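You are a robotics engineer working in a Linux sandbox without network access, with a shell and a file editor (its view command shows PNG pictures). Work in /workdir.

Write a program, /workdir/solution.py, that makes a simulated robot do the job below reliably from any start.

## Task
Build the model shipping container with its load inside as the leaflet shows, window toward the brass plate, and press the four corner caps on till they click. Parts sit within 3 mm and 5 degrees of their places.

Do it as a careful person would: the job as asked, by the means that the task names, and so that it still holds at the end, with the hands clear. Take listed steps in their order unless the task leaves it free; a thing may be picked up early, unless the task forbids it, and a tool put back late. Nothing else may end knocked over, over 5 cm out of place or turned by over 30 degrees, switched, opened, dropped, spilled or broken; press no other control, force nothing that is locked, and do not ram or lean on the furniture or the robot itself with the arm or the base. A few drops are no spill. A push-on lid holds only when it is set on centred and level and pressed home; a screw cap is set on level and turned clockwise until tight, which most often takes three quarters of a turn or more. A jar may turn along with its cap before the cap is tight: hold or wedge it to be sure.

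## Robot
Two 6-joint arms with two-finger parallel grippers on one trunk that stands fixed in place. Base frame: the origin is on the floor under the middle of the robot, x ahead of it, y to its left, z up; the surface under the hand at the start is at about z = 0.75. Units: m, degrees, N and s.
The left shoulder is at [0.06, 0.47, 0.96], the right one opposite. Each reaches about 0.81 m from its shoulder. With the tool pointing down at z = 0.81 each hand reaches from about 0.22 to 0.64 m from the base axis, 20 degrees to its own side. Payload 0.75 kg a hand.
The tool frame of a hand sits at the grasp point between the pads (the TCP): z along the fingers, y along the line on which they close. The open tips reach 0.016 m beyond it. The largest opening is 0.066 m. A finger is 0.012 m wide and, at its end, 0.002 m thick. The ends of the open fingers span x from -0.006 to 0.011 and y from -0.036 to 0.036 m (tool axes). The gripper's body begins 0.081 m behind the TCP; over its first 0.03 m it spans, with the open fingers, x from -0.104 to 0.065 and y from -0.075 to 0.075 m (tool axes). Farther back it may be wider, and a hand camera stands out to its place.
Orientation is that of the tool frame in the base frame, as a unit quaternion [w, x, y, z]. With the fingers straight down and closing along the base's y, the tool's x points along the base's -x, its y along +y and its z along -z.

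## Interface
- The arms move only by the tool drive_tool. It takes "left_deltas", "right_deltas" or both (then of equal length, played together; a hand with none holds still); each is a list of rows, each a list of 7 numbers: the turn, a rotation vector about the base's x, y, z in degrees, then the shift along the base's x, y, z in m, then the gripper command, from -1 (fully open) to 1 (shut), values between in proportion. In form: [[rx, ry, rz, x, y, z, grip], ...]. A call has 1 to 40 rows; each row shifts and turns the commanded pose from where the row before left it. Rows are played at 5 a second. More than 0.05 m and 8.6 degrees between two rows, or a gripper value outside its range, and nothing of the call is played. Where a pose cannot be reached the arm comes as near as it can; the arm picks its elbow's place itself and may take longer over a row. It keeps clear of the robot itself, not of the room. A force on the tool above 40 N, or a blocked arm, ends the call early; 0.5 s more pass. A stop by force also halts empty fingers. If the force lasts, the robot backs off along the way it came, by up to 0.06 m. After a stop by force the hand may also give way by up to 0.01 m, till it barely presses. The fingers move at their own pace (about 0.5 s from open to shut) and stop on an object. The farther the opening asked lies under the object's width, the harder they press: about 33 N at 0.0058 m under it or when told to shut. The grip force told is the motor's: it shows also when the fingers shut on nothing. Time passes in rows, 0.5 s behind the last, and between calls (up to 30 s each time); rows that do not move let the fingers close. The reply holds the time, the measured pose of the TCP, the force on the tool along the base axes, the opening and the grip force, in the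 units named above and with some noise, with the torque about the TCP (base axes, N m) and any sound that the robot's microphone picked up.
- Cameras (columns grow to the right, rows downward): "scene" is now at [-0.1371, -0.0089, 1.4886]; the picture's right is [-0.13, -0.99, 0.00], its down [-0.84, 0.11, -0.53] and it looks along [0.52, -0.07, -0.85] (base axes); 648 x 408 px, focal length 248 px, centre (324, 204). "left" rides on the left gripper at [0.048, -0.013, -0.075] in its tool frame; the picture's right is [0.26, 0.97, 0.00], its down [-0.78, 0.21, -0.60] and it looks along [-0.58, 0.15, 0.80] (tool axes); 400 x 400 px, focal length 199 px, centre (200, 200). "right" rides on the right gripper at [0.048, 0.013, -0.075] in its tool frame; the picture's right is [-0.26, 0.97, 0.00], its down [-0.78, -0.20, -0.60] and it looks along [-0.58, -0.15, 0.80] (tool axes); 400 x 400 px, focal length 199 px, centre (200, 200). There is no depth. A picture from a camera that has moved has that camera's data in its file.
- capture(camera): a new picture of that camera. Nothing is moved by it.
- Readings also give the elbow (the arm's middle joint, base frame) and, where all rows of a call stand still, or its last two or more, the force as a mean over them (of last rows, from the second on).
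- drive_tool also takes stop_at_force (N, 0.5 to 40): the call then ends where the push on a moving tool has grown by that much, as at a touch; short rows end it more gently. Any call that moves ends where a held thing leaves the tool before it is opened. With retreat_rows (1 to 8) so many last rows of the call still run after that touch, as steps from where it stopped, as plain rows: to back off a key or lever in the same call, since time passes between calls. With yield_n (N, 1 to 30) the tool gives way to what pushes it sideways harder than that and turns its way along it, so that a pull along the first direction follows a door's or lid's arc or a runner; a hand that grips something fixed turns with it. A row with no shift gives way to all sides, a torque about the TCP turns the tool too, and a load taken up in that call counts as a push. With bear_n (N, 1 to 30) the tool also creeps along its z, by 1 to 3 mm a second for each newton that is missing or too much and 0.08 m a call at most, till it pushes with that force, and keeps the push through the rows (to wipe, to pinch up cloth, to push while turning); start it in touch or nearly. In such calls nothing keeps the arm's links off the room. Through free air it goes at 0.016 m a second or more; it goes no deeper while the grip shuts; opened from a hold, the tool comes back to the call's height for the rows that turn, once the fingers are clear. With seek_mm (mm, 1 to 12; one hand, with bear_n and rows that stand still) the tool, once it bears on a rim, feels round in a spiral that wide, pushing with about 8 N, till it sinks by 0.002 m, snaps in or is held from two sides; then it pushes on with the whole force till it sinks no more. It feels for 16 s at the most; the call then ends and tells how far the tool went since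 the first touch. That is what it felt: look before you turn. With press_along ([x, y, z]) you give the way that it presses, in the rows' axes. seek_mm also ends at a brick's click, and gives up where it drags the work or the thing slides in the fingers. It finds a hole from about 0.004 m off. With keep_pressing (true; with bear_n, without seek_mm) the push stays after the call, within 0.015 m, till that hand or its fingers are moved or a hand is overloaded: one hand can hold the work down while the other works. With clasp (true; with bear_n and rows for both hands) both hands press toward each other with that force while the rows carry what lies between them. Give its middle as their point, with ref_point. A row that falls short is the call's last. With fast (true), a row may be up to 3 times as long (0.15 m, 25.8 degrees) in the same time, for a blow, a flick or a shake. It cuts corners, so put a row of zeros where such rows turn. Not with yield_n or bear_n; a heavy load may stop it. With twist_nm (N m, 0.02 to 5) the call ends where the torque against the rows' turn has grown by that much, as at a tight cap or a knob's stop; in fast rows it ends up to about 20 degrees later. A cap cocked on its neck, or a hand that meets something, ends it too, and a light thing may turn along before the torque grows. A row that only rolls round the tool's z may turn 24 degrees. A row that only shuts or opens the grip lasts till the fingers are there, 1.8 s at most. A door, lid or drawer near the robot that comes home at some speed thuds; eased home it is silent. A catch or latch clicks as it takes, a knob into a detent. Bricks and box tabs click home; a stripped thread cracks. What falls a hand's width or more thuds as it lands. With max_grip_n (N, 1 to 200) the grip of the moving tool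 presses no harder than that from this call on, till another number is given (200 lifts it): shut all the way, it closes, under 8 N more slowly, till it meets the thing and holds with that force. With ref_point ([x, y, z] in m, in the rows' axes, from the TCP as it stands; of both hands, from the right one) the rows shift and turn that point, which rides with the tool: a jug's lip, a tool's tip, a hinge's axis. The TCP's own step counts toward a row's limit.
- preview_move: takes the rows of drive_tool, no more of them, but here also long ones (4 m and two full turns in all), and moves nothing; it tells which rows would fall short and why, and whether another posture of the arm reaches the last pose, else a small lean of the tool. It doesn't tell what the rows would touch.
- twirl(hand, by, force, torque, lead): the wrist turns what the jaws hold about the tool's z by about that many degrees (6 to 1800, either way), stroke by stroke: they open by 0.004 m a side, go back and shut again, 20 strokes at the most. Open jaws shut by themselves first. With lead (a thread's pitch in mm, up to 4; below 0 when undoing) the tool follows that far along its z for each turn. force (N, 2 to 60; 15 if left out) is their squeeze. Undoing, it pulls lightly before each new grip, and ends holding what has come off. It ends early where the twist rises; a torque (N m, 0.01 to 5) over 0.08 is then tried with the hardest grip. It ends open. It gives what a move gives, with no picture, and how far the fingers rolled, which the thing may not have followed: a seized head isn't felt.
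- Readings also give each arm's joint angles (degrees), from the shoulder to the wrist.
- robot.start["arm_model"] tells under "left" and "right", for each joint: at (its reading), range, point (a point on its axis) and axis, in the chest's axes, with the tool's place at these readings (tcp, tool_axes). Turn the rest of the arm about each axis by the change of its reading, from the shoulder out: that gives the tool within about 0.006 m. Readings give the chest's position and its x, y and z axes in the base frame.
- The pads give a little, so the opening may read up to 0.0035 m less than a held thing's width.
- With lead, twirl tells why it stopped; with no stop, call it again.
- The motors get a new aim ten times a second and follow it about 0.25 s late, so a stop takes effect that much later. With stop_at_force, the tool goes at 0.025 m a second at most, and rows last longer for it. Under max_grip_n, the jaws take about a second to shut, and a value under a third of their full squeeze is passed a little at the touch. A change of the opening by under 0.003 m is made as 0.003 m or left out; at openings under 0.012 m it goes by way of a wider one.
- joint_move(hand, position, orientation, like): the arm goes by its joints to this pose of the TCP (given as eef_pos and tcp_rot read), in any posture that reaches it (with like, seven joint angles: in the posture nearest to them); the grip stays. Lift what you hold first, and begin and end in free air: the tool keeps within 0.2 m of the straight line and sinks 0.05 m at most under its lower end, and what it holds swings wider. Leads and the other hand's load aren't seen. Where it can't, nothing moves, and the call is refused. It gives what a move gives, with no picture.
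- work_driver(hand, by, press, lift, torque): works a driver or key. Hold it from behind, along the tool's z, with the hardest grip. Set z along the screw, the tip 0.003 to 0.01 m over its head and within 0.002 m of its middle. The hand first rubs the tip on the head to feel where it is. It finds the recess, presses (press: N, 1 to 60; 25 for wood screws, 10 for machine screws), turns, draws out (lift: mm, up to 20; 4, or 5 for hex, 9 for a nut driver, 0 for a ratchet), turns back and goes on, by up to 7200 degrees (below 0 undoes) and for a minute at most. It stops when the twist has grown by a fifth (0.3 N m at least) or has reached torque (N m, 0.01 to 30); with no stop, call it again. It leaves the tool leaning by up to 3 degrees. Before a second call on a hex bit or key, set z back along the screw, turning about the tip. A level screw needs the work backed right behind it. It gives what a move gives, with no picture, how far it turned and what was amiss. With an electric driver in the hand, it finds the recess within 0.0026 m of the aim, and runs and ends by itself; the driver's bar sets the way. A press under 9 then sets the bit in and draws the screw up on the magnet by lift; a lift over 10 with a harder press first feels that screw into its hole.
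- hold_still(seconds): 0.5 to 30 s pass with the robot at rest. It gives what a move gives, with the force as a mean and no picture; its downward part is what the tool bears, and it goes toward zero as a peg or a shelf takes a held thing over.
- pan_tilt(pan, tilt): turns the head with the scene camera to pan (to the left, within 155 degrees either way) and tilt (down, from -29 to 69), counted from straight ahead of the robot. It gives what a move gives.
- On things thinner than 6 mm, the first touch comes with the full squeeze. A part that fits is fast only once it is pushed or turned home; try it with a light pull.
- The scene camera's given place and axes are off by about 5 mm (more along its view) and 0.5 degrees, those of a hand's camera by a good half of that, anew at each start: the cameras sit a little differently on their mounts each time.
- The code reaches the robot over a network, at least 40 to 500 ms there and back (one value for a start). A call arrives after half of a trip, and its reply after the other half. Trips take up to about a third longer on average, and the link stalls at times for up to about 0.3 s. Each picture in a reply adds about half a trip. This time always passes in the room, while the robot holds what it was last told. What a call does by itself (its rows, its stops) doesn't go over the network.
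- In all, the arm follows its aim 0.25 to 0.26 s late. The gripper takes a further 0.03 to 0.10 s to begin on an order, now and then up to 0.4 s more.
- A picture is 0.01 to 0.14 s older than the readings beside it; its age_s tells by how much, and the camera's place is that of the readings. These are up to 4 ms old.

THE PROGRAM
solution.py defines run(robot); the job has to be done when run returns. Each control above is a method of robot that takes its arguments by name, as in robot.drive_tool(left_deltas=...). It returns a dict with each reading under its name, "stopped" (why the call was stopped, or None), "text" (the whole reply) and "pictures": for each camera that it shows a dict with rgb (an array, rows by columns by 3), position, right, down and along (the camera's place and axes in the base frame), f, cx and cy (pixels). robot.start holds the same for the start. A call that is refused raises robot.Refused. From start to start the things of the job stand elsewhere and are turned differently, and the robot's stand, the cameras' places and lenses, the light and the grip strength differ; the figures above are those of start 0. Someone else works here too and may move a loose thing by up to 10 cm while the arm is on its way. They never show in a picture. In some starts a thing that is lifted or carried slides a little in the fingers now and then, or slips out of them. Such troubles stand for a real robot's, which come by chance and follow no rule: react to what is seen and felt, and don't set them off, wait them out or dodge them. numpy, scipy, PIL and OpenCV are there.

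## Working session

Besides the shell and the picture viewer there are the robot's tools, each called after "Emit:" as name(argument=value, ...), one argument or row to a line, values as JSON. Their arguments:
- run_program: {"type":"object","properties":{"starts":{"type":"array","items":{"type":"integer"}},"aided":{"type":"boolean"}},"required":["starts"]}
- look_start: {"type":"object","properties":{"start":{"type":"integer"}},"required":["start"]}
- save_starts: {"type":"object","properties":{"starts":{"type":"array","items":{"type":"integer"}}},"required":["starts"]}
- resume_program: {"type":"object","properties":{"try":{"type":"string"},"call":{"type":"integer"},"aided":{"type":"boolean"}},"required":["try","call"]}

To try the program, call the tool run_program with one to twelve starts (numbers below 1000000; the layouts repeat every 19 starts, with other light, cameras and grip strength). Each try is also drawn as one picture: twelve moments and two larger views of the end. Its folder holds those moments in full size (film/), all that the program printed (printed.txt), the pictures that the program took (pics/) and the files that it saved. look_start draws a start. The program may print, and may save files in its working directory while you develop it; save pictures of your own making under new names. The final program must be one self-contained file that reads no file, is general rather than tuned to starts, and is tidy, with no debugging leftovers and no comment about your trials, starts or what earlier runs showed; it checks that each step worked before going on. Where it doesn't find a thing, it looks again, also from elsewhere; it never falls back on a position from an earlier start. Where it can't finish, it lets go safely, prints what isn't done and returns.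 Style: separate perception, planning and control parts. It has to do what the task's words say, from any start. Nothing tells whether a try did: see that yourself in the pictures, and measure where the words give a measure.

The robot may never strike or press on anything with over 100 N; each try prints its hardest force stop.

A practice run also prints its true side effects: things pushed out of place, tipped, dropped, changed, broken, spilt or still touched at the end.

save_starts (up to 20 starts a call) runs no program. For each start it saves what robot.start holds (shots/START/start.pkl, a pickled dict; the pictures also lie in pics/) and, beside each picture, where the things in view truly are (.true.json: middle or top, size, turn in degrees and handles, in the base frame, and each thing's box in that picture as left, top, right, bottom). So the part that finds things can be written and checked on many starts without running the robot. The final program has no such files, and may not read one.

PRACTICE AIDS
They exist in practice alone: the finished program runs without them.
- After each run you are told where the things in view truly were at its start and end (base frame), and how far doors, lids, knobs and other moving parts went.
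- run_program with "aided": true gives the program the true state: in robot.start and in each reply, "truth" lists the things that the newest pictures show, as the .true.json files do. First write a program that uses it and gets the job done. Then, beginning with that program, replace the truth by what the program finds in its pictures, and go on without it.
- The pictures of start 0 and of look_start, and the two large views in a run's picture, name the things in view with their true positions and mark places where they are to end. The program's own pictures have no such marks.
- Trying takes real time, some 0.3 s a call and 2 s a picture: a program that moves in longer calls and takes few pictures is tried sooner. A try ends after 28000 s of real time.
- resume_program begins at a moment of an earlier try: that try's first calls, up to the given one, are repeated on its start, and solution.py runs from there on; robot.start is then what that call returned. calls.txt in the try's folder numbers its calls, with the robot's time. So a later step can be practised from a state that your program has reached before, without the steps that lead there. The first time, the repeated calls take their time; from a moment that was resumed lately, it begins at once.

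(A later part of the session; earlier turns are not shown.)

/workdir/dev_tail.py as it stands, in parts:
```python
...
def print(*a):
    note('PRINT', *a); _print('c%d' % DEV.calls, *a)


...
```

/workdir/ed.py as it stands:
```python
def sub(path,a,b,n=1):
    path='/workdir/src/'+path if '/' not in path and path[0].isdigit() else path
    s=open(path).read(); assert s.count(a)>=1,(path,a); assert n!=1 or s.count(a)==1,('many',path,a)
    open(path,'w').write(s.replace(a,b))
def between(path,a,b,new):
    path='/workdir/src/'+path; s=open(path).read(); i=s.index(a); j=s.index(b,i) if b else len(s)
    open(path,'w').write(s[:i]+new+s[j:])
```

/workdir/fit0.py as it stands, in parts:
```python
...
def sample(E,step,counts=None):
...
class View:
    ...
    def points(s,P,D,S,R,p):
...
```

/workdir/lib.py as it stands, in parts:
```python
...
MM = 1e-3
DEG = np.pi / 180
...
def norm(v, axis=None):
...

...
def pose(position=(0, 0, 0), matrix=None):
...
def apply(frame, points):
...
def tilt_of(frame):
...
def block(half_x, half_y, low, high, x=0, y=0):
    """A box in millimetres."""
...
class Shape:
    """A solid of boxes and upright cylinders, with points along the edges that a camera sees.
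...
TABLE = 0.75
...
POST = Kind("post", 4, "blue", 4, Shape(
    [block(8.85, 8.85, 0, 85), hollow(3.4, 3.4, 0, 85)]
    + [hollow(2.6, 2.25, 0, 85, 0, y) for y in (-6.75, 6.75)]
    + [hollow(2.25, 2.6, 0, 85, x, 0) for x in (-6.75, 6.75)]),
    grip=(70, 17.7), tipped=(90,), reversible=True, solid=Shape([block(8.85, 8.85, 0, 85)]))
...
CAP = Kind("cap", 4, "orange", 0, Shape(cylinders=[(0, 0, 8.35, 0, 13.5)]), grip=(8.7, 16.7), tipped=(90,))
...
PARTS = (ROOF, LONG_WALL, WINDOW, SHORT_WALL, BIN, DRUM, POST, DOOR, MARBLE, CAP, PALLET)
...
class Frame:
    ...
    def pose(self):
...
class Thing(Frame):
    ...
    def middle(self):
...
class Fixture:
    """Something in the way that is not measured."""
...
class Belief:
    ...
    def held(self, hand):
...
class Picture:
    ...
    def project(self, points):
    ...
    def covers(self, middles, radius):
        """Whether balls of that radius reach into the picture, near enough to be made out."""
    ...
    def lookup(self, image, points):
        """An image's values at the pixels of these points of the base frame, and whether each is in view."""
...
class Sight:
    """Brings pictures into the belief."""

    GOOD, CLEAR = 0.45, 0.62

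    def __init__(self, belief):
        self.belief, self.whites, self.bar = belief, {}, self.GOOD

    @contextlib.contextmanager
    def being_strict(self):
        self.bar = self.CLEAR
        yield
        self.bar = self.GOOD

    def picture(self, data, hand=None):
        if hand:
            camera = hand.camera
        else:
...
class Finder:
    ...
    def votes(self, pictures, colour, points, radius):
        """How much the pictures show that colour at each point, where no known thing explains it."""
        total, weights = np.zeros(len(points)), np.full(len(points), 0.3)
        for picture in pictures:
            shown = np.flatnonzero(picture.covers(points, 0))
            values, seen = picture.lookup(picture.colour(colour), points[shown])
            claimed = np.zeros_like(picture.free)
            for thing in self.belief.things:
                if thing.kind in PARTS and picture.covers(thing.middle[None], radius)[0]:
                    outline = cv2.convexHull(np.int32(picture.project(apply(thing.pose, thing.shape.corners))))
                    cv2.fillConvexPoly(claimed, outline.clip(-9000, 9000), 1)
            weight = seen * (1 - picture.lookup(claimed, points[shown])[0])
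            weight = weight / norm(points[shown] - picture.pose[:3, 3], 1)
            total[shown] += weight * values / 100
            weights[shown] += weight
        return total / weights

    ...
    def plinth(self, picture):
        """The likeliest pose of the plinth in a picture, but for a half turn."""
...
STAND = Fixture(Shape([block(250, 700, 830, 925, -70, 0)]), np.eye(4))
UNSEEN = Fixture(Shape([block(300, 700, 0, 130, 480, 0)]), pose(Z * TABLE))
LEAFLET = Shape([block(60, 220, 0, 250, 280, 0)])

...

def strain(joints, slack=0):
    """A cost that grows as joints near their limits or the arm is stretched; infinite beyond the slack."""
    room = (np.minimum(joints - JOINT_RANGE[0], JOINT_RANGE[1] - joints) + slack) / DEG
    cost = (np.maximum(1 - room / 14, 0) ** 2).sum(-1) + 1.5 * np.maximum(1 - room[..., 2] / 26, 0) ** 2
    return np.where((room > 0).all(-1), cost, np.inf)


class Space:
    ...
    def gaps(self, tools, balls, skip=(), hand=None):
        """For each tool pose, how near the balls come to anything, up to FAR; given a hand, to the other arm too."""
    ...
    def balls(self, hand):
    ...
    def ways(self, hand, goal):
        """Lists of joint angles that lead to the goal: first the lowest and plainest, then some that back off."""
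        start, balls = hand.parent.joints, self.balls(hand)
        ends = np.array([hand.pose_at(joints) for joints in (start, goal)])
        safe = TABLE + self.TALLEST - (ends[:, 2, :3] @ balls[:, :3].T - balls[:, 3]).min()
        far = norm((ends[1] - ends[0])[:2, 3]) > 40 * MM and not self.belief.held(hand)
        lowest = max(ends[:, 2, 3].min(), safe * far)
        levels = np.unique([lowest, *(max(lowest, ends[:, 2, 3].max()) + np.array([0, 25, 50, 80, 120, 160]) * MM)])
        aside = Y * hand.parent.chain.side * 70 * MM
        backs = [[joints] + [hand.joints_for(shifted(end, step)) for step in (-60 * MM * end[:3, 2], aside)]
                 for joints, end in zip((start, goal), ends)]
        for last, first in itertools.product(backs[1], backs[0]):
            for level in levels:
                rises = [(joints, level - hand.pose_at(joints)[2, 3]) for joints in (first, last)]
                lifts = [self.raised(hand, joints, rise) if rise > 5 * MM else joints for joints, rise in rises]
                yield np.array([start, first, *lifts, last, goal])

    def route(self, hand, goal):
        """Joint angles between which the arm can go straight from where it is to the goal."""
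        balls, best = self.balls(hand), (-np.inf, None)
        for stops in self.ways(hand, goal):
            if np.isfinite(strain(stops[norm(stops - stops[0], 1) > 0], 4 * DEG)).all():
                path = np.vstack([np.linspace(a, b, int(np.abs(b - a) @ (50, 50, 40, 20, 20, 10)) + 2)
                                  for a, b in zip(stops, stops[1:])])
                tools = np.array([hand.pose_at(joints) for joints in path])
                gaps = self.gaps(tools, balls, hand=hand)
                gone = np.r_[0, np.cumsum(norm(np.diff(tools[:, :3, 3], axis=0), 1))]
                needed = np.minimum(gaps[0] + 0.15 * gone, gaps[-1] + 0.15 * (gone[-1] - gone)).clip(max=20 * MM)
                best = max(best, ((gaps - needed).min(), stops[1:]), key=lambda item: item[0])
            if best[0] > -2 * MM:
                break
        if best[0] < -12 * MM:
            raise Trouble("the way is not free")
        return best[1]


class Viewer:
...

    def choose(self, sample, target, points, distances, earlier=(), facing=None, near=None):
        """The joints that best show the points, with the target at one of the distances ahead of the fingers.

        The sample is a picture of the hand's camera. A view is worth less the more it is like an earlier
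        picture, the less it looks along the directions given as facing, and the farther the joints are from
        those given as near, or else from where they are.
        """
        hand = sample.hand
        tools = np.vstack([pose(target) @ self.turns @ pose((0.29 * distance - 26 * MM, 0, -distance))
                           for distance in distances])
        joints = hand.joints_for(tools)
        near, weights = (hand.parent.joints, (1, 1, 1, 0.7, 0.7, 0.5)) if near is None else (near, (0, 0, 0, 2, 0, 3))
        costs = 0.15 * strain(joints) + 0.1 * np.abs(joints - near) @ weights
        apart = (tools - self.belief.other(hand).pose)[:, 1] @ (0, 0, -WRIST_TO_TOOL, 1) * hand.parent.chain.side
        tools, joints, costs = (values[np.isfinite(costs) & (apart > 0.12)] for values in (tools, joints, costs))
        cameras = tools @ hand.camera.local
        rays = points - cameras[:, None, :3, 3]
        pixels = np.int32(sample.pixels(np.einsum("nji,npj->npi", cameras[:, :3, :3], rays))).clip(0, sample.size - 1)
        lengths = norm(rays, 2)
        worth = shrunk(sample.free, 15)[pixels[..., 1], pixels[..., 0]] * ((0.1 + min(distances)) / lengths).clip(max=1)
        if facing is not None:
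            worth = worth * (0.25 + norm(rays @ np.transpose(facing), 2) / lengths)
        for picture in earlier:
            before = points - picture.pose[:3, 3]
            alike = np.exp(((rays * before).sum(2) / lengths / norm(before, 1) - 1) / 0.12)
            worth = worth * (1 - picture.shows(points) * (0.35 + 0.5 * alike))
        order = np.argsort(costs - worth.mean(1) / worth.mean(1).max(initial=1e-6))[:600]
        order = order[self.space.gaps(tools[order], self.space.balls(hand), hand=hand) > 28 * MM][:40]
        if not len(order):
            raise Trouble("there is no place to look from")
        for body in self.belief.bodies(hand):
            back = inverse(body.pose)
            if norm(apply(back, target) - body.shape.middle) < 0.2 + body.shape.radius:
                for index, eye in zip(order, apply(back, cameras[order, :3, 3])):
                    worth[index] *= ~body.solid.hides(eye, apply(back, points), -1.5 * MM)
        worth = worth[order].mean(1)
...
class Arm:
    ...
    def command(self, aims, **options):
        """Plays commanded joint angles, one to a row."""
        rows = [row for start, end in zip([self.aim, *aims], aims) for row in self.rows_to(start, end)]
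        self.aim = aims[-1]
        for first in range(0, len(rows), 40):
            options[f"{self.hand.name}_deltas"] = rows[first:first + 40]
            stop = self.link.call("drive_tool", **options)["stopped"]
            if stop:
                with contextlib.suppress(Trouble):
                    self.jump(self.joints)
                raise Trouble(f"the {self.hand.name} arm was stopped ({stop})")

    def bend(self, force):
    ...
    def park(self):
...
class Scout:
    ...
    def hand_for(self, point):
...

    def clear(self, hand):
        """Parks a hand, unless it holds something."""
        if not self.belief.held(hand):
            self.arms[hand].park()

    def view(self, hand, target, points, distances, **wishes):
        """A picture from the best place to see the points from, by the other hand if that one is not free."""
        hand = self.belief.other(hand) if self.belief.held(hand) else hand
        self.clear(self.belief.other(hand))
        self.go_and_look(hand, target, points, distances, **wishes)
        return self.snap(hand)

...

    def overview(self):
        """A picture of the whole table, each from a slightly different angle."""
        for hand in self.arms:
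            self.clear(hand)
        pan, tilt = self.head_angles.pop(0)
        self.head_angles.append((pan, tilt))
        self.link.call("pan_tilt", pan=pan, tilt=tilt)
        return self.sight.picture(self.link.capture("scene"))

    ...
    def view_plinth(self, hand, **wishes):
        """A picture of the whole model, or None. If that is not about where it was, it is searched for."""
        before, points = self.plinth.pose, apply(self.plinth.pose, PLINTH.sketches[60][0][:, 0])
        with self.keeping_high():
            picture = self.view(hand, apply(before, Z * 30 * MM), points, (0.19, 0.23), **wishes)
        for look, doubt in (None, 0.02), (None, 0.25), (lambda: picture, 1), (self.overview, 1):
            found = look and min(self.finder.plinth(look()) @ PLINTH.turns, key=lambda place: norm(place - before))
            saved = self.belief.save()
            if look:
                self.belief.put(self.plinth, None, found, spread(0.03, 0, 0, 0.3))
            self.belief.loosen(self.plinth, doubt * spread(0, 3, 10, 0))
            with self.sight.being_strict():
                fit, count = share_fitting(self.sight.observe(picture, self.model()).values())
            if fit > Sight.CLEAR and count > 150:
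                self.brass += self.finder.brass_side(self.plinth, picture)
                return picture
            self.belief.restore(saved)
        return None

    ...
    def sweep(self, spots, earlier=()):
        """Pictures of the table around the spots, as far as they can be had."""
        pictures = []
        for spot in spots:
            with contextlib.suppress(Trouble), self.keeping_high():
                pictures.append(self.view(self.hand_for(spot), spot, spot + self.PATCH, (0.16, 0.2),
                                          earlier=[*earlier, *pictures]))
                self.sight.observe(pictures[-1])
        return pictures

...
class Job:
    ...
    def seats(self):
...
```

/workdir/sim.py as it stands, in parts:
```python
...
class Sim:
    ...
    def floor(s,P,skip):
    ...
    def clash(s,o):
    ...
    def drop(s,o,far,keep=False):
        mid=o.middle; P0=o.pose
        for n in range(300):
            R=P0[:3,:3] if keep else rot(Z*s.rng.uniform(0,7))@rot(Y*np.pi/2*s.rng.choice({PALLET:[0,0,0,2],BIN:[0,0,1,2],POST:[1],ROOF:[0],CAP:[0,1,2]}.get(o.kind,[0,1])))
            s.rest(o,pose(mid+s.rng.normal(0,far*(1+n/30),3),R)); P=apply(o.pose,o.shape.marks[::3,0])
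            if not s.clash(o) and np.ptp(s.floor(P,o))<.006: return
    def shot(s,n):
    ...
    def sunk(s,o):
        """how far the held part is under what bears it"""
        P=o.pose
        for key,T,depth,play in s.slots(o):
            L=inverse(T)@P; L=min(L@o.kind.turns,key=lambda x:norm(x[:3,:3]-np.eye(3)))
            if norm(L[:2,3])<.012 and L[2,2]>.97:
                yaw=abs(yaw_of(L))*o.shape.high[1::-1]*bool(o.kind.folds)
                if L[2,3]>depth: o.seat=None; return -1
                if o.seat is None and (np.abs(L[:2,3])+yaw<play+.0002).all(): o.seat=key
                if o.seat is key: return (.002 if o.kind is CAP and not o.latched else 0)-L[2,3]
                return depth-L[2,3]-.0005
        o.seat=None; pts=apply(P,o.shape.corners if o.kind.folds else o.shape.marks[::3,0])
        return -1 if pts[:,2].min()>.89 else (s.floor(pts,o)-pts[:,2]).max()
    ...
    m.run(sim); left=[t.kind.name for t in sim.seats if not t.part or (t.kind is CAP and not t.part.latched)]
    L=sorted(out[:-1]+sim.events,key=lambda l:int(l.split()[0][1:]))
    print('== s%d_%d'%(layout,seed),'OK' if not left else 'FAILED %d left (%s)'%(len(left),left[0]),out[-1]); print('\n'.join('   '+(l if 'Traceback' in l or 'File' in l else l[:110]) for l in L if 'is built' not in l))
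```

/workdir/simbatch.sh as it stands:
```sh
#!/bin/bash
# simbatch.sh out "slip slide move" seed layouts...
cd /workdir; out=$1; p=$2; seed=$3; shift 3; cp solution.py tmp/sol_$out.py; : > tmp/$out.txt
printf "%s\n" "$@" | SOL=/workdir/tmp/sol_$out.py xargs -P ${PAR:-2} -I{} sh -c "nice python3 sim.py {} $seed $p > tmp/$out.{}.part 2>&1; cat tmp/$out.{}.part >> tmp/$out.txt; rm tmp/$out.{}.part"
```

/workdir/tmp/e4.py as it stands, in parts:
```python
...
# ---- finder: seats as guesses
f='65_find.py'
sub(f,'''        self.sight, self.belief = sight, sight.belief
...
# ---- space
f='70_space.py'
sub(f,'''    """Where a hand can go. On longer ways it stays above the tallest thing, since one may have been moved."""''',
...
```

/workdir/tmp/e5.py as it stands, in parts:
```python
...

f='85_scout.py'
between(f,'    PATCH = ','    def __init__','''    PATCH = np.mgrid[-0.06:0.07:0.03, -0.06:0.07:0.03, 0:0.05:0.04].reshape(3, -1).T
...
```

View /workdir/tmp/a.png

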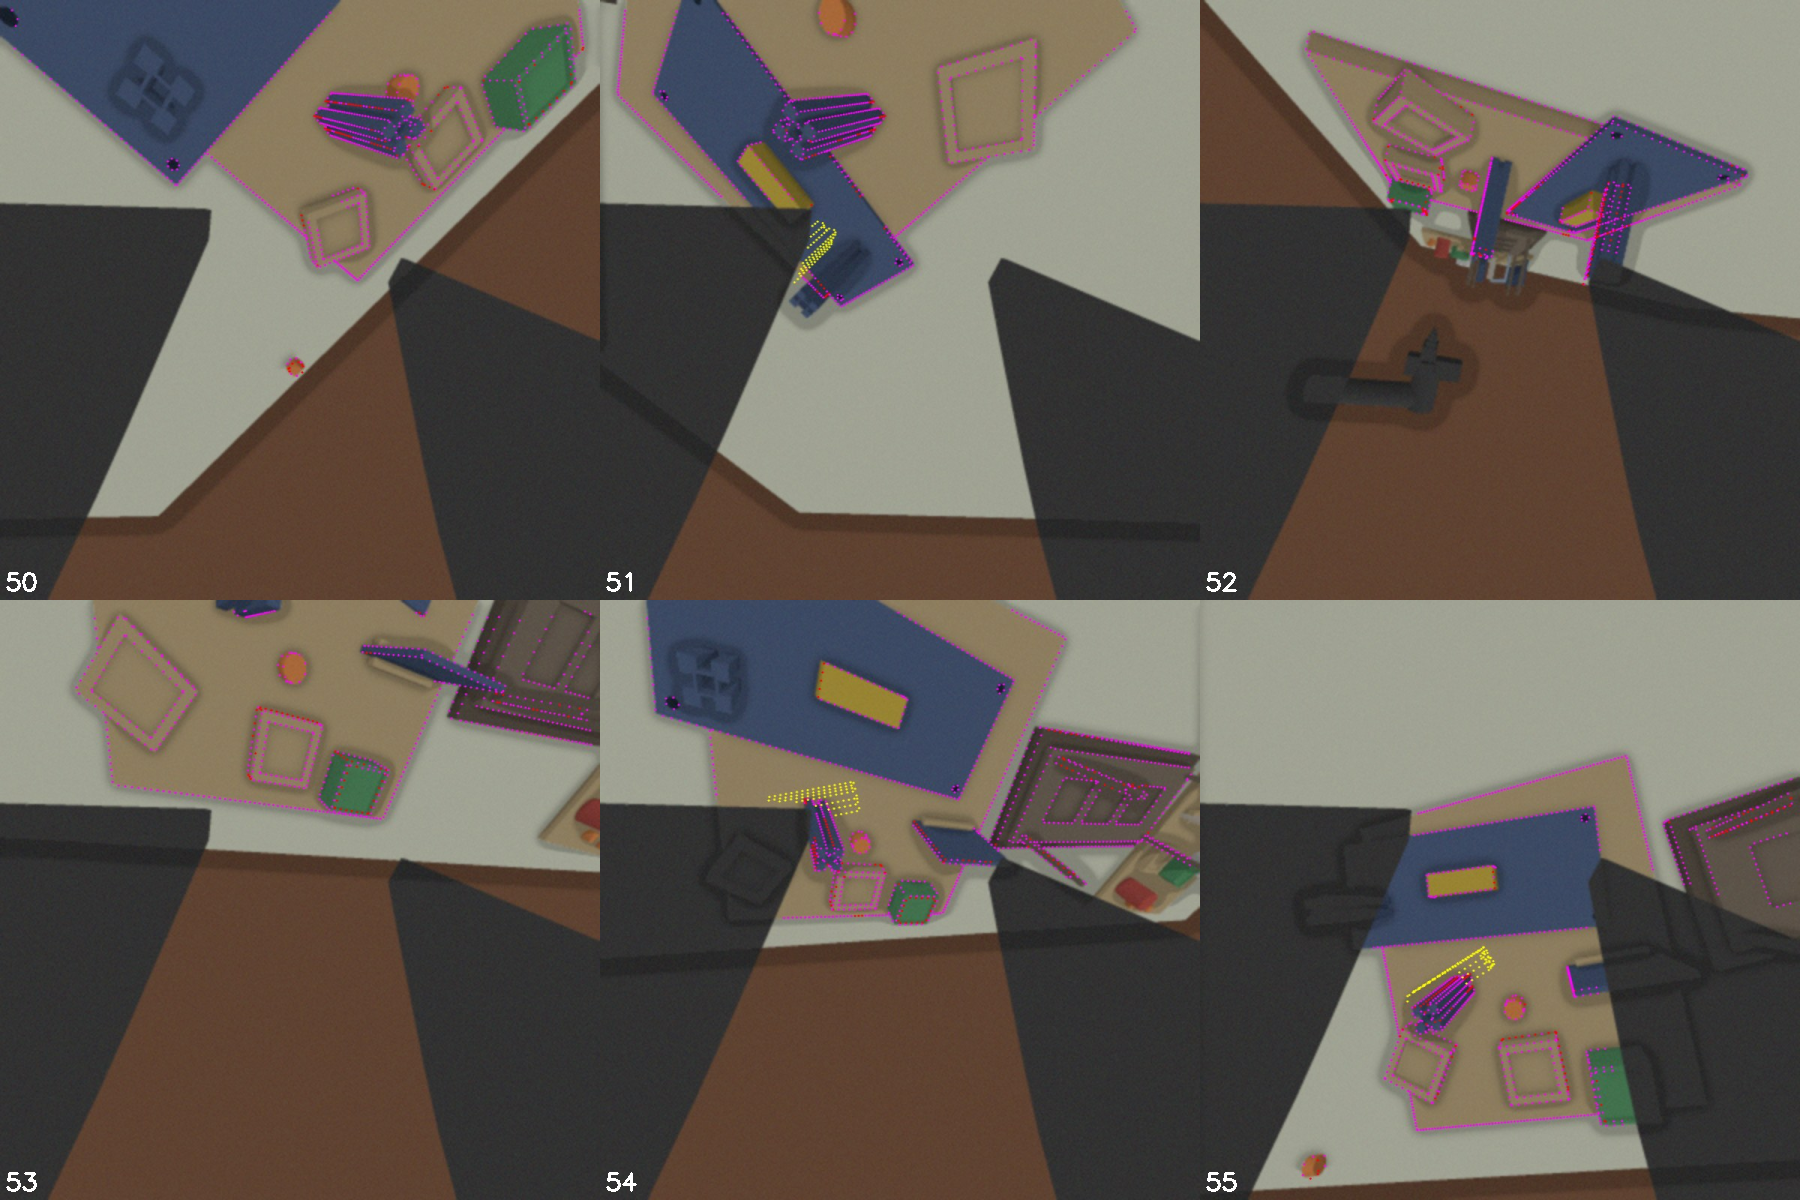

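```bash
cd /workdir && cat > tmp/e.py <<'EOF'
import sys; sys.path.insert(0,'/workdir')
from ed import *
between('65_find.py','''            claimed = np.zeros_like(picture.free)''','''            total[shown] +=''','''            weight = seen / norm(points[shown] - picture.pose[:3, 3], 1)
            for alike, share in (True, 0), (False, values / 100):
                claimed = np.zeros_like(picture.free)
                for thing in self.belief.things:
                    if thing.kind in PARTS and alike == (thing.kind.colour == colour) and picture.covers(
                            thing.middle[None], radius)[0]:
                        outline = cv2.convexHull(np.int32(picture.project(apply(thing.pose, thing.shape.corners))))
                        cv2.fillConvexPoly(claimed, outline.clip(-9000, 9000), 1)
                weight = weight * np.where(picture.lookup(claimed, points[shown])[0], share, 1)
''')
sub('70_space.py','''UNSEEN = Fixture(Shape([block(300, 700, 0, 130, 480, 0)]), pose(Z * TABLE))
''','')
sub('70_space.py','''def strain(joints''','''def lowest_points(tools, balls):
    return (tools[:, 2, :3] @ balls[:, :3].T + tools[:, 2, 3:] - balls[:, 3]).min(1)


def strain(joints''')
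sub('70_space.py','''        safe = TABLE + self.TALLEST - (ends[:, 2, :3] @ balls[:, :3].T - balls[:, 3]).min()
''','''        safe = TABLE + self.TALLEST + (ends[:, 2, 3] - lowest_points(ends, balls)).max()
''')
sub('70_space.py','''                best = max(best, ((gaps - needed).min(), stops[1:]), key=lambda item: item[0])
''','''                if gaps.min() > min(gaps[0], gaps[-1], 4 * MM) - 2 * MM:
                    best = max(best, ((gaps - needed).min(), stops[1:]), key=lambda item: item[0])
''')
sub('70_space.py','''        if best[0] < -12 * MM:''','''        if best[1] is None:''')
sub('70_space.py','earlier=(), facing=None, near=None):','earlier=(), facing=None, near=None, high=False):')
sub('70_space.py','''those given as near, or else from where they are.
''','''those given as near, or else from where they are. If high, the hand keeps above parts that are not known.
''')
sub('70_space.py','''        hand = sample.hand
''','''        hand, balls = sample.hand, self.space.balls(sample.hand)
''')
sub('70_space.py','''        tools, joints, costs = (values[np.isfinite(costs) & (apart > 0.12)] for values in (tools, joints, costs))
''','''        fit = np.isfinite(costs) & (apart > 0.12) & (lowest_points(tools, balls) > TABLE + high * 155 * MM)
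        tools, joints, costs = tools[fit], joints[fit], costs[fit]
''')
sub('70_space.py','self.space.gaps(tools[order], self.space.balls(hand), hand=hand)','self.space.gaps(tools[order], balls, hand=hand)')
between('85_scout.py','''    @contextlib.contextmanager
    def keeping_high''','''    def overview''','')
sub('85_scout.py','''        with self.keeping_high():
            picture = self.view(hand, apply(before, Z * 30 * MM), points, (0.19, 0.23), **wishes)
''','''        picture = self.view(hand, apply(before, Z * 30 * MM), points, (0.19, 0.23), high=True, **wishes)
''')
sub('85_scout.py','''            with contextlib.suppress(Trouble), self.keeping_high():
                pictures.append(self.view(self.hand_for(spot), spot, spot + self.PATCH, (0.16, 0.2),
                                          earlier=[*earlier, *pictures]))
''','''            with contextlib.suppress(Trouble):
                pictures.append(self.view(self.hand_for(spot), spot, spot + self.PATCH, (0.16, 0.2), high=True,
                                          earlier=[*earlier, *pictures]))
''')
sub('85_scout.py','''                with contextlib.suppress(Trouble), self.keeping_high():
                    picture = self.view(hand, face[5], face, (0.16, 0.2, 0.24), facing=[self.plinth.pose[:3, 1]])
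''','''                with contextlib.suppress(Trouble):
                    picture = self.view(hand, face[5], face, (0.16, 0.2, 0.24), facing=[self.plinth.pose[:3, 1]],
                                        high=True)
''')
between('85_scout.py','''    def clear(self, hand):''','''    def view(self''','''    def clear(self, hand):
        """Parks a hand, unless it holds something. The other one goes first if it hangs over it."""
        other = self.belief.other(hand)
        offset = (other.pose - hand.pose)[:3, 3]
        if not self.belief.held(hand):
            if offset[2] > 0 and norm(offset) < 0.3 and not self.belief.held(other):
                with contextlib.suppress(Trouble):
                    self.arms[other].park()
            self.arms[hand].park()

''')
sub('sim.py',"""    L=sorted(out""","""    if left==['cap']: print([(t.part and (t.part.latched)) for t in sim.seats[-4:]],[(o.middle.round(3),round(tilt_of(o.pose)/DEG),o.latched) for o in sim.things if o.kind is CAP])
    L=sorted(out""")
sub('sim.py',"if not s.clash(o) and np.ptp(s.floor(P,o))<.006: return","if not s.clash(o) and np.ptp(s.floor(P,o))<.006 and not((keep or o.kind is POST) and s.floor(P,o).max()>.7625): return")
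sub('sim.py',"if o.seat is None and (np.abs","if o.seat is not key and (np.abs")
EOF
python3 tmp/e.py; ./build.sh dev; python3 lint.py lib.py;  time timeout 575 ./simbatch.sh A "0.06 0.1 0.1" 1 3 14 18 7 5 8; cat tmp/A.txt
```

```text
unused ['run']
unknown attrs ['Refused', 'T', 'append', 'astype', 'clip', 'copy', 'get', 'items', 'max', 'min', 'pop', 'setdefault', 'sum', 'tolist']
== s3_1 OK calls 798 pics 242 clock 2035.0 cpu 149
   c341 MOVED post 0.052
   c366 SLIDE post [ 0.48 -0.38  0.94]
   c635 SLIDE cap [0.39 0.16 0.86]
   c648 HIT left hand/roof 3.0 mm
   c700 SLIP cap [ 0.29 -0.46  0.86]
   c700 lies [ 0.344 -0.374  0.77 ] 90.000
   c701 Trouble: the right arm was stopped (the held thing left the tool).
   c745 SLIP cap [ 0.344 -0.374  0.795]
   c745 lies [ 0.349 -0.367  0.769] 180.000
   c746 Trouble: the right arm was stopped (the held thing left the tool).
== s14_1 FAILED 3 left (cap) calls 1008 pics 264 clock 2545.8 cpu 169
   c171 MOVED pallet 0.050
   c607 SLIDE cap [ 0.363 -0.396  0.758]
   c620 FELL cap -0.001
   c621 HIT right hand/cap 2.9 mm
   c637 SLIP cap [ 0.31 -0.32  0.83]
   c637 lies [ 0.331 -0.361  0.769] 180.000
   c638 Trouble: the right arm was stopped (the held thing left the tool).
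   c692 HIT right hand/roof 1.8 mm
   c692 HIT right hand/cap 2.2 mm
   c696 HIT right hand/plinth 3.0 mm
   c696 HIT right hand/roof 2.8 mm
   c696 HIT right hand/post 2.6 mm
   c700 HIT right hand/window 2.8 mm
   c700 HIT right hand/post 6.6 mm
   c702 HIT right hand/post 3.5 mm
   c702 HIT right hand/roof 4.4 mm
   c702 HIT right hand/window 2.8 mm
   c704 Trouble: the cap does not click.
   c721 HIT right hand/plinth 3.8 mm
   c721 HIT right hand/roof 3.6 mm
   c721 HIT right hand/post 7.1 mm
   c722 HIT right hand/window 2.2 mm
   c735 Trouble: the fingers missed the cap.
   c750 HIT right hand/plinth 3.6 mm
   c750 HIT right hand/roof 3.5 mm
   c750 HIT right hand/post 7.0 mm
   c752 HIT right hand/window 2.0 mm
   c764 Trouble: the fingers missed the cap.
   c780 HIT right hand/plinth 3.3 mm
   c780 HIT right hand/roof 3.3 mm
   c780 HIT right hand/post 7.0 mm
   c782 HIT right hand/window 2.5 mm
   c793 Trouble: the fingers missed the cap.
   c809 HIT right hand/plinth 3.6 mm
   c809 HIT right hand/roof 3.7 mm
   c809 HIT right hand/window 1.9 mm
   c809 HIT right hand/post 6.7 mm
   c810 HIT right hand/plinth 3.5 mm
   c810 HIT right hand/roof 3.4 mm
   c810 HIT right hand/post 4.5 mm
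   c810 HIT right hand/window 2.2 mm
   c822 Trouble: the fingers missed the cap.
   c839 HIT right hand/plinth 3.3 mm
   c839 HIT right hand/roof 3.6 mm
   c839 HIT right hand/post 2.8 mm
   c839 HIT right hand/post 9.1 mm
   c840 HIT right hand/plinth 3.6 mm
   c840 HIT right hand/roof 3.4 mm
   c840 HIT right hand/post 7.0 mm
   c840 HIT right hand/window 3.3 mm
   c851 Trouble: the fingers missed the cap.
   c870 HIT right hand/plinth 4.0 mm
   c870 HIT right hand/roof 3.6 mm
   c870 HIT right hand/post 5.4 mm
   c871 HIT right hand/window 1.9 mm
   c872 HIT right hand/post 9.5 mm
   c883 Trouble: the fingers missed the cap.
   c901 HIT right hand/plinth 4.2 mm
   c901 HIT right hand/roof 3.6 mm
   c901 HIT right hand/post 4.9 mm
   c901 HIT right hand/window 1.6 mm
   c913 Trouble: the fingers missed the cap.
   c931 HIT right hand/plinth 3.7 mm
   c931 HIT right hand/roof 3.4 mm
   c931 HIT right hand/post 4.6 mm
   c932 HIT right hand/window 2.5 mm
   c932 HIT right hand/post 10.1 mm
   c943 Trouble: the fingers missed the cap.
   c961 HIT right hand/plinth 3.7 mm
   c961 HIT right hand/roof 3.4 mm
   c961 HIT right hand/post 4.2 mm
   c962 HIT right hand/window 2.9 mm
   c963 HIT right hand/post 8.6 mm
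   c973 Trouble: the fingers missed the cap.
   c991 HIT right hand/plinth 3.2 mm
   c991 HIT right hand/roof 2.8 mm
   c991 HIT right hand/post 3.5 mm
   c992 HIT right hand/post 8.7 mm
   c992 HIT right hand/window 1.8 mm
   c1004 Trouble: the fingers missed the cap.
   c1008 Not done: cap, cap.
== s7_1 FAILED 2 left (cap) calls 950 pics 263 clock 2305.4 cpu 168
   c192 MOVED pallet 0.079
   c330 SLIP bin [ 0.3  -0.03  0.85]
   c330 lies [ 0.338 -0.187  0.766] 0.000
   c331 Trouble: the right arm was stopped (the held thing left the tool).
   c454 SLIDE post [ 0.48 -0.05  0.93]
   c597 SLIDE window [ 0.56 -0.35  0.83]
   c619 SLIDE door [ 0.5  -0.28  0.83]
   c685 FELL cap -0.001
   c765 SLIP cap [ 0.407 -0.349  0.777]
   c765 lies [ 0.391 -0.383  0.769] 0.000
   c766 Trouble: the right arm was stopped (the held thing left the tool).
   c822 HIT right hand/roof 2.8 mm
   c825 HIT right hand/plinth 2.3 mm
   c828 HIT right hand/plinth 3.1 mm
   c828 HIT right hand/roof 2.6 mm
   c828 HIT right hand/post 6.0 mm
   c828 HIT right hand/door 1.6 mm
   c830 HIT right hand/roof 7.9 mm
   c830 HIT right hand/door 5.7 mm
   c832 Trouble: the cap does not click.
   c850 HIT right hand/plinth 2.1 mm
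   c850 HIT right hand/roof 3.2 mm
   c850 HIT right hand/post 3.3 mm
   c851 HIT right hand/post 8.3 mm
   c851 HIT right hand/long wall 3.3 mm
   c851 HIT right hand/door 4.6 mm
   c852 HIT right hand/plinth 3.4 mm
   c852 HIT right hand/roof 4.8 mm
   c852 HIT right hand/post 9.1 mm
   c852 HIT right hand/door 2.8 mm
   c852 HIT right hand/long wall 2.2 mm
   c862 Trouble: the fingers missed the cap.
   c877 HIT right hand/plinth 3.4 mm
   c877 HIT right hand/roof 3.4 mm
   c877 HIT right hand/post 6.9 mm
   c877 HIT right hand/door 1.6 mm
   c880 HIT right hand/long wall 1.7 mm
   c880 HIT right hand/door 7.1 mm
   c891 Trouble: the fingers missed the cap.
   c907 HIT right hand/plinth 2.9 mm
   c907 HIT right hand/roof 3.5 mm
   c907 HIT right hand/post 3.0 mm
   c908 HIT right hand/post 9.1 mm
   c908 HIT right hand/door 1.9 mm
   c909 HIT right hand/long wall 2.7 mm
   c909 HIT right hand/door 6.5 mm
   c919 Trouble: the fingers missed the cap.
   c935 HIT right hand/plinth 2.8 mm
   c935 HIT right hand/roof 3.2 mm
   c935 HIT right hand/post 3.5 mm
   c936 HIT right hand/plinth 2.9 mm
   c936 HIT right hand/roof 3.7 mm
   c936 HIT right hand/post 6.4 mm
   c936 HIT right hand/door 2.7 mm
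   c937 HIT right hand/long wall 2.3 mm
   c947 Trouble: the fingers missed the cap.
   c950 Not done: cap.
[True, None, True, True] [(array([0.47, 0.03, 0.76]), 0, False), (array([0.29, 0.02, 0.87]), 0, True), (array([ 0.4 , -0.2 ,  0.87]), 0, True), (array([ 0.32, -0.21,  0.87]), 0, True)]
== s18_1 FAILED 1 left (cap) calls 1043 pics 266 clock 2570.8 cpu 200
   c313 Trying again, as the drum does not go in.
   c313 Trouble: the plinth is not to be made out.
   c589 SLIDE roof [0.57  0.316 0.798]
   c636 SLIP cap [0.38 0.28 0.8 ]
   c636 lies [0.375 0.308 0.769] 0.000
   c637 Trouble: the left arm was stopped (the held thing left the tool).
   c665 SLIP cap [0.38 0.03 0.89]
   c665 lies [0.444 0.058 0.758] 90.000
   c667 Trouble: the left arm was stopped (the held thing left the tool).
   c727 HIT left hand/roof 2.4 mm
   c727 HIT left hand/cap 4.0 mm
   c732 HIT left hand/roof 3.1 mm
   c734 HIT left hand/plinth 1.5 mm
   c735 HIT left hand/post 4.3 mm
   c736 HIT left hand/short wall 2.1 mm
   c738 HIT left hand/plinth 2.9 mm
   c738 HIT left hand/roof 4.3 mm
   c738 HIT left hand/short wall 2.5 mm
   c738 HIT left hand/post 7.3 mm
   c739 Trouble: the cap does not click.
   c758 HIT left hand/plinth 1.9 mm
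   c758 HIT left hand/roof 2.1 mm
   c758 HIT left hand/post 4.7 mm
   c770 Trouble: the fingers missed the cap.
   c787 HIT left hand/plinth 2.6 mm
   c787 HIT left hand/roof 2.7 mm
   c787 HIT left hand/post 4.0 mm
   c799 Trouble: the fingers missed the cap.
   c815 HIT left hand/plinth 1.8 mm
   c815 HIT left hand/roof 2.3 mm
   c815 HIT left hand/post 1.8 mm
   c816 HIT left hand/roof 4.6 mm
   c816 HIT left hand/post 4.0 mm
   c827 Trouble: the fingers missed the cap.
   c845 HIT left hand/plinth 2.4 mm
   c845 HIT left hand/roof 4.0 mm
   c845 HIT left hand/post 5.0 mm
   c846 HIT left hand/plinth 1.8 mm
   c846 HIT left hand/roof 3.4 mm
   c846 HIT left hand/post 4.1 mm
   c857 Trouble: the fingers missed the cap.
   c875 HIT left hand/plinth 1.8 mm
   c889 Trouble: the fingers missed the cap.
   c906 HIT left hand/plinth 2.2 mm
   c919 Trouble: the fingers missed the cap.
   c938 HIT left hand/plinth 1.6 mm
   c938 HIT left hand/roof 2.3 mm
   c938 HIT left hand/post 1.8 mm
   c950 Trouble: the fingers missed the cap.
   c955 MOVED cap 0.143
   c1007 SLIDE cap [ 0.3  -0.39  0.89]
   c1043 Not done: cap.
[True, True, True, None] [(array([ 0.48, -0.12,  0.87]), 0, True), (array([ 0.26, -0.08,  0.87]), 0, True), (array([0.28, 0.01, 0.87]), 0, True), (array([ 0.5 , -0.04,  0.87]), 0, False)]
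== s8_1 FAILED 1 left (cap) calls 849 pics 225 clock 2047.2 cpu 131
   c336 SLIP post [ 0.31 -0.04  0.93]
   c336 lies [0.311 0.061 0.759] 90.000
   c337 Trouble: the left arm was stopped (the held thing left the tool).
   c695 SLIP cap [0.28 0.01 0.89]
   c695 lies [ 0.29 -0.01  0.87] 90.000
   c696 Trouble: the left arm was stopped (the held thing left the tool).
   c746 HIT left hand/roof 2.4 mm
   c822 HIT right hand/roof 3.8 mm
   c822 HIT right hand/post 3.1 mm
   c825 HIT right hand/roof 8.0 mm
   c825 HIT right hand/plinth 1.9 mm
   c826 Trouble: the cap does not click.
   c845 HIT right hand/plinth 2.8 mm
   c845 HIT right hand/roof 2.4 mm
   c845 HIT right hand/post 4.5 mm
   c846 HIT right hand/plinth 2.9 mm
   c846 HIT right hand/roof 4.0 mm
   c846 HIT right hand/post 9.0 mm
   c846 HIT right hand/door 1.7 mm
[True, True, True, None] [(array([0.26, 0.02, 0.87]), 0, True), (array([ 0.43, -0.14,  0.87]), 0, True), (array([ 0.22, -0.06,  0.87]), 0, True), (array([ 0.47, -0.06,  0.87]), 0, True)]
== s5_1 FAILED 1 left (cap) calls 856 pics 237 clock 2108.7 cpu 143
   c116 MOVED post 0.096
   c273 SLIP marble block [ 0.426 -0.551  0.786]
   c273 lies [ 0.429 -0.516  0.785] 0.000
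   c274 Trouble: the right arm was stopped (the held thing left the tool).
   c276 HIT right hand/marble block 3.8 mm
   c362 SLIP bin [ 0.42 -0.35  0.88]
   c362 lies [ 0.429 -0.351  0.778] 0.000
   c363 Trouble: the right arm was stopped (the held thing left the tool).
   c410 SLIP post [0.43 0.21 0.94]
   c410 lies [0.424 0.168 0.771] 90.000
   c411 Trouble: the left arm was stopped (the held thing left the tool).
   c649 SLIDE window [ 0.52 -0.44  0.83]
   c854 HIT right hand/cap 2.8 mm
real	8m6.610s
user	15m50.326s
sys	0m11.133s
```

```bash
cd /workdir && wc -l src/*.py sim.py && ls runs | tail -20
```

```text
   125 src/00_head.py
   164 src/10_shape.py
    80 src/20_kit.py
    95 src/30_arm.py
   235 src/40_belief.py
   221 src/50_picture.py
    97 src/55_search.py
   135 src/60_sight.py
   229 src/65_find.py
   170 src/70_space.py
   194 src/75_grasp.py
   202 src/78_slide.py
   217 src/80_move.py
   260 src/85_scout.py
   308 src/90_fit.py
   156 src/95_job.py
   245 sim.py
  3133 total
017_start1
017_start12
017_start14
017_start15
017_start16
017_start17
017_start18
017_start3
017_start5
017_start6
017_start7
017_start8
s14_1
s15_1
s17_0
s18_1
s3_1
s5_1
s7_1
s8_1
```

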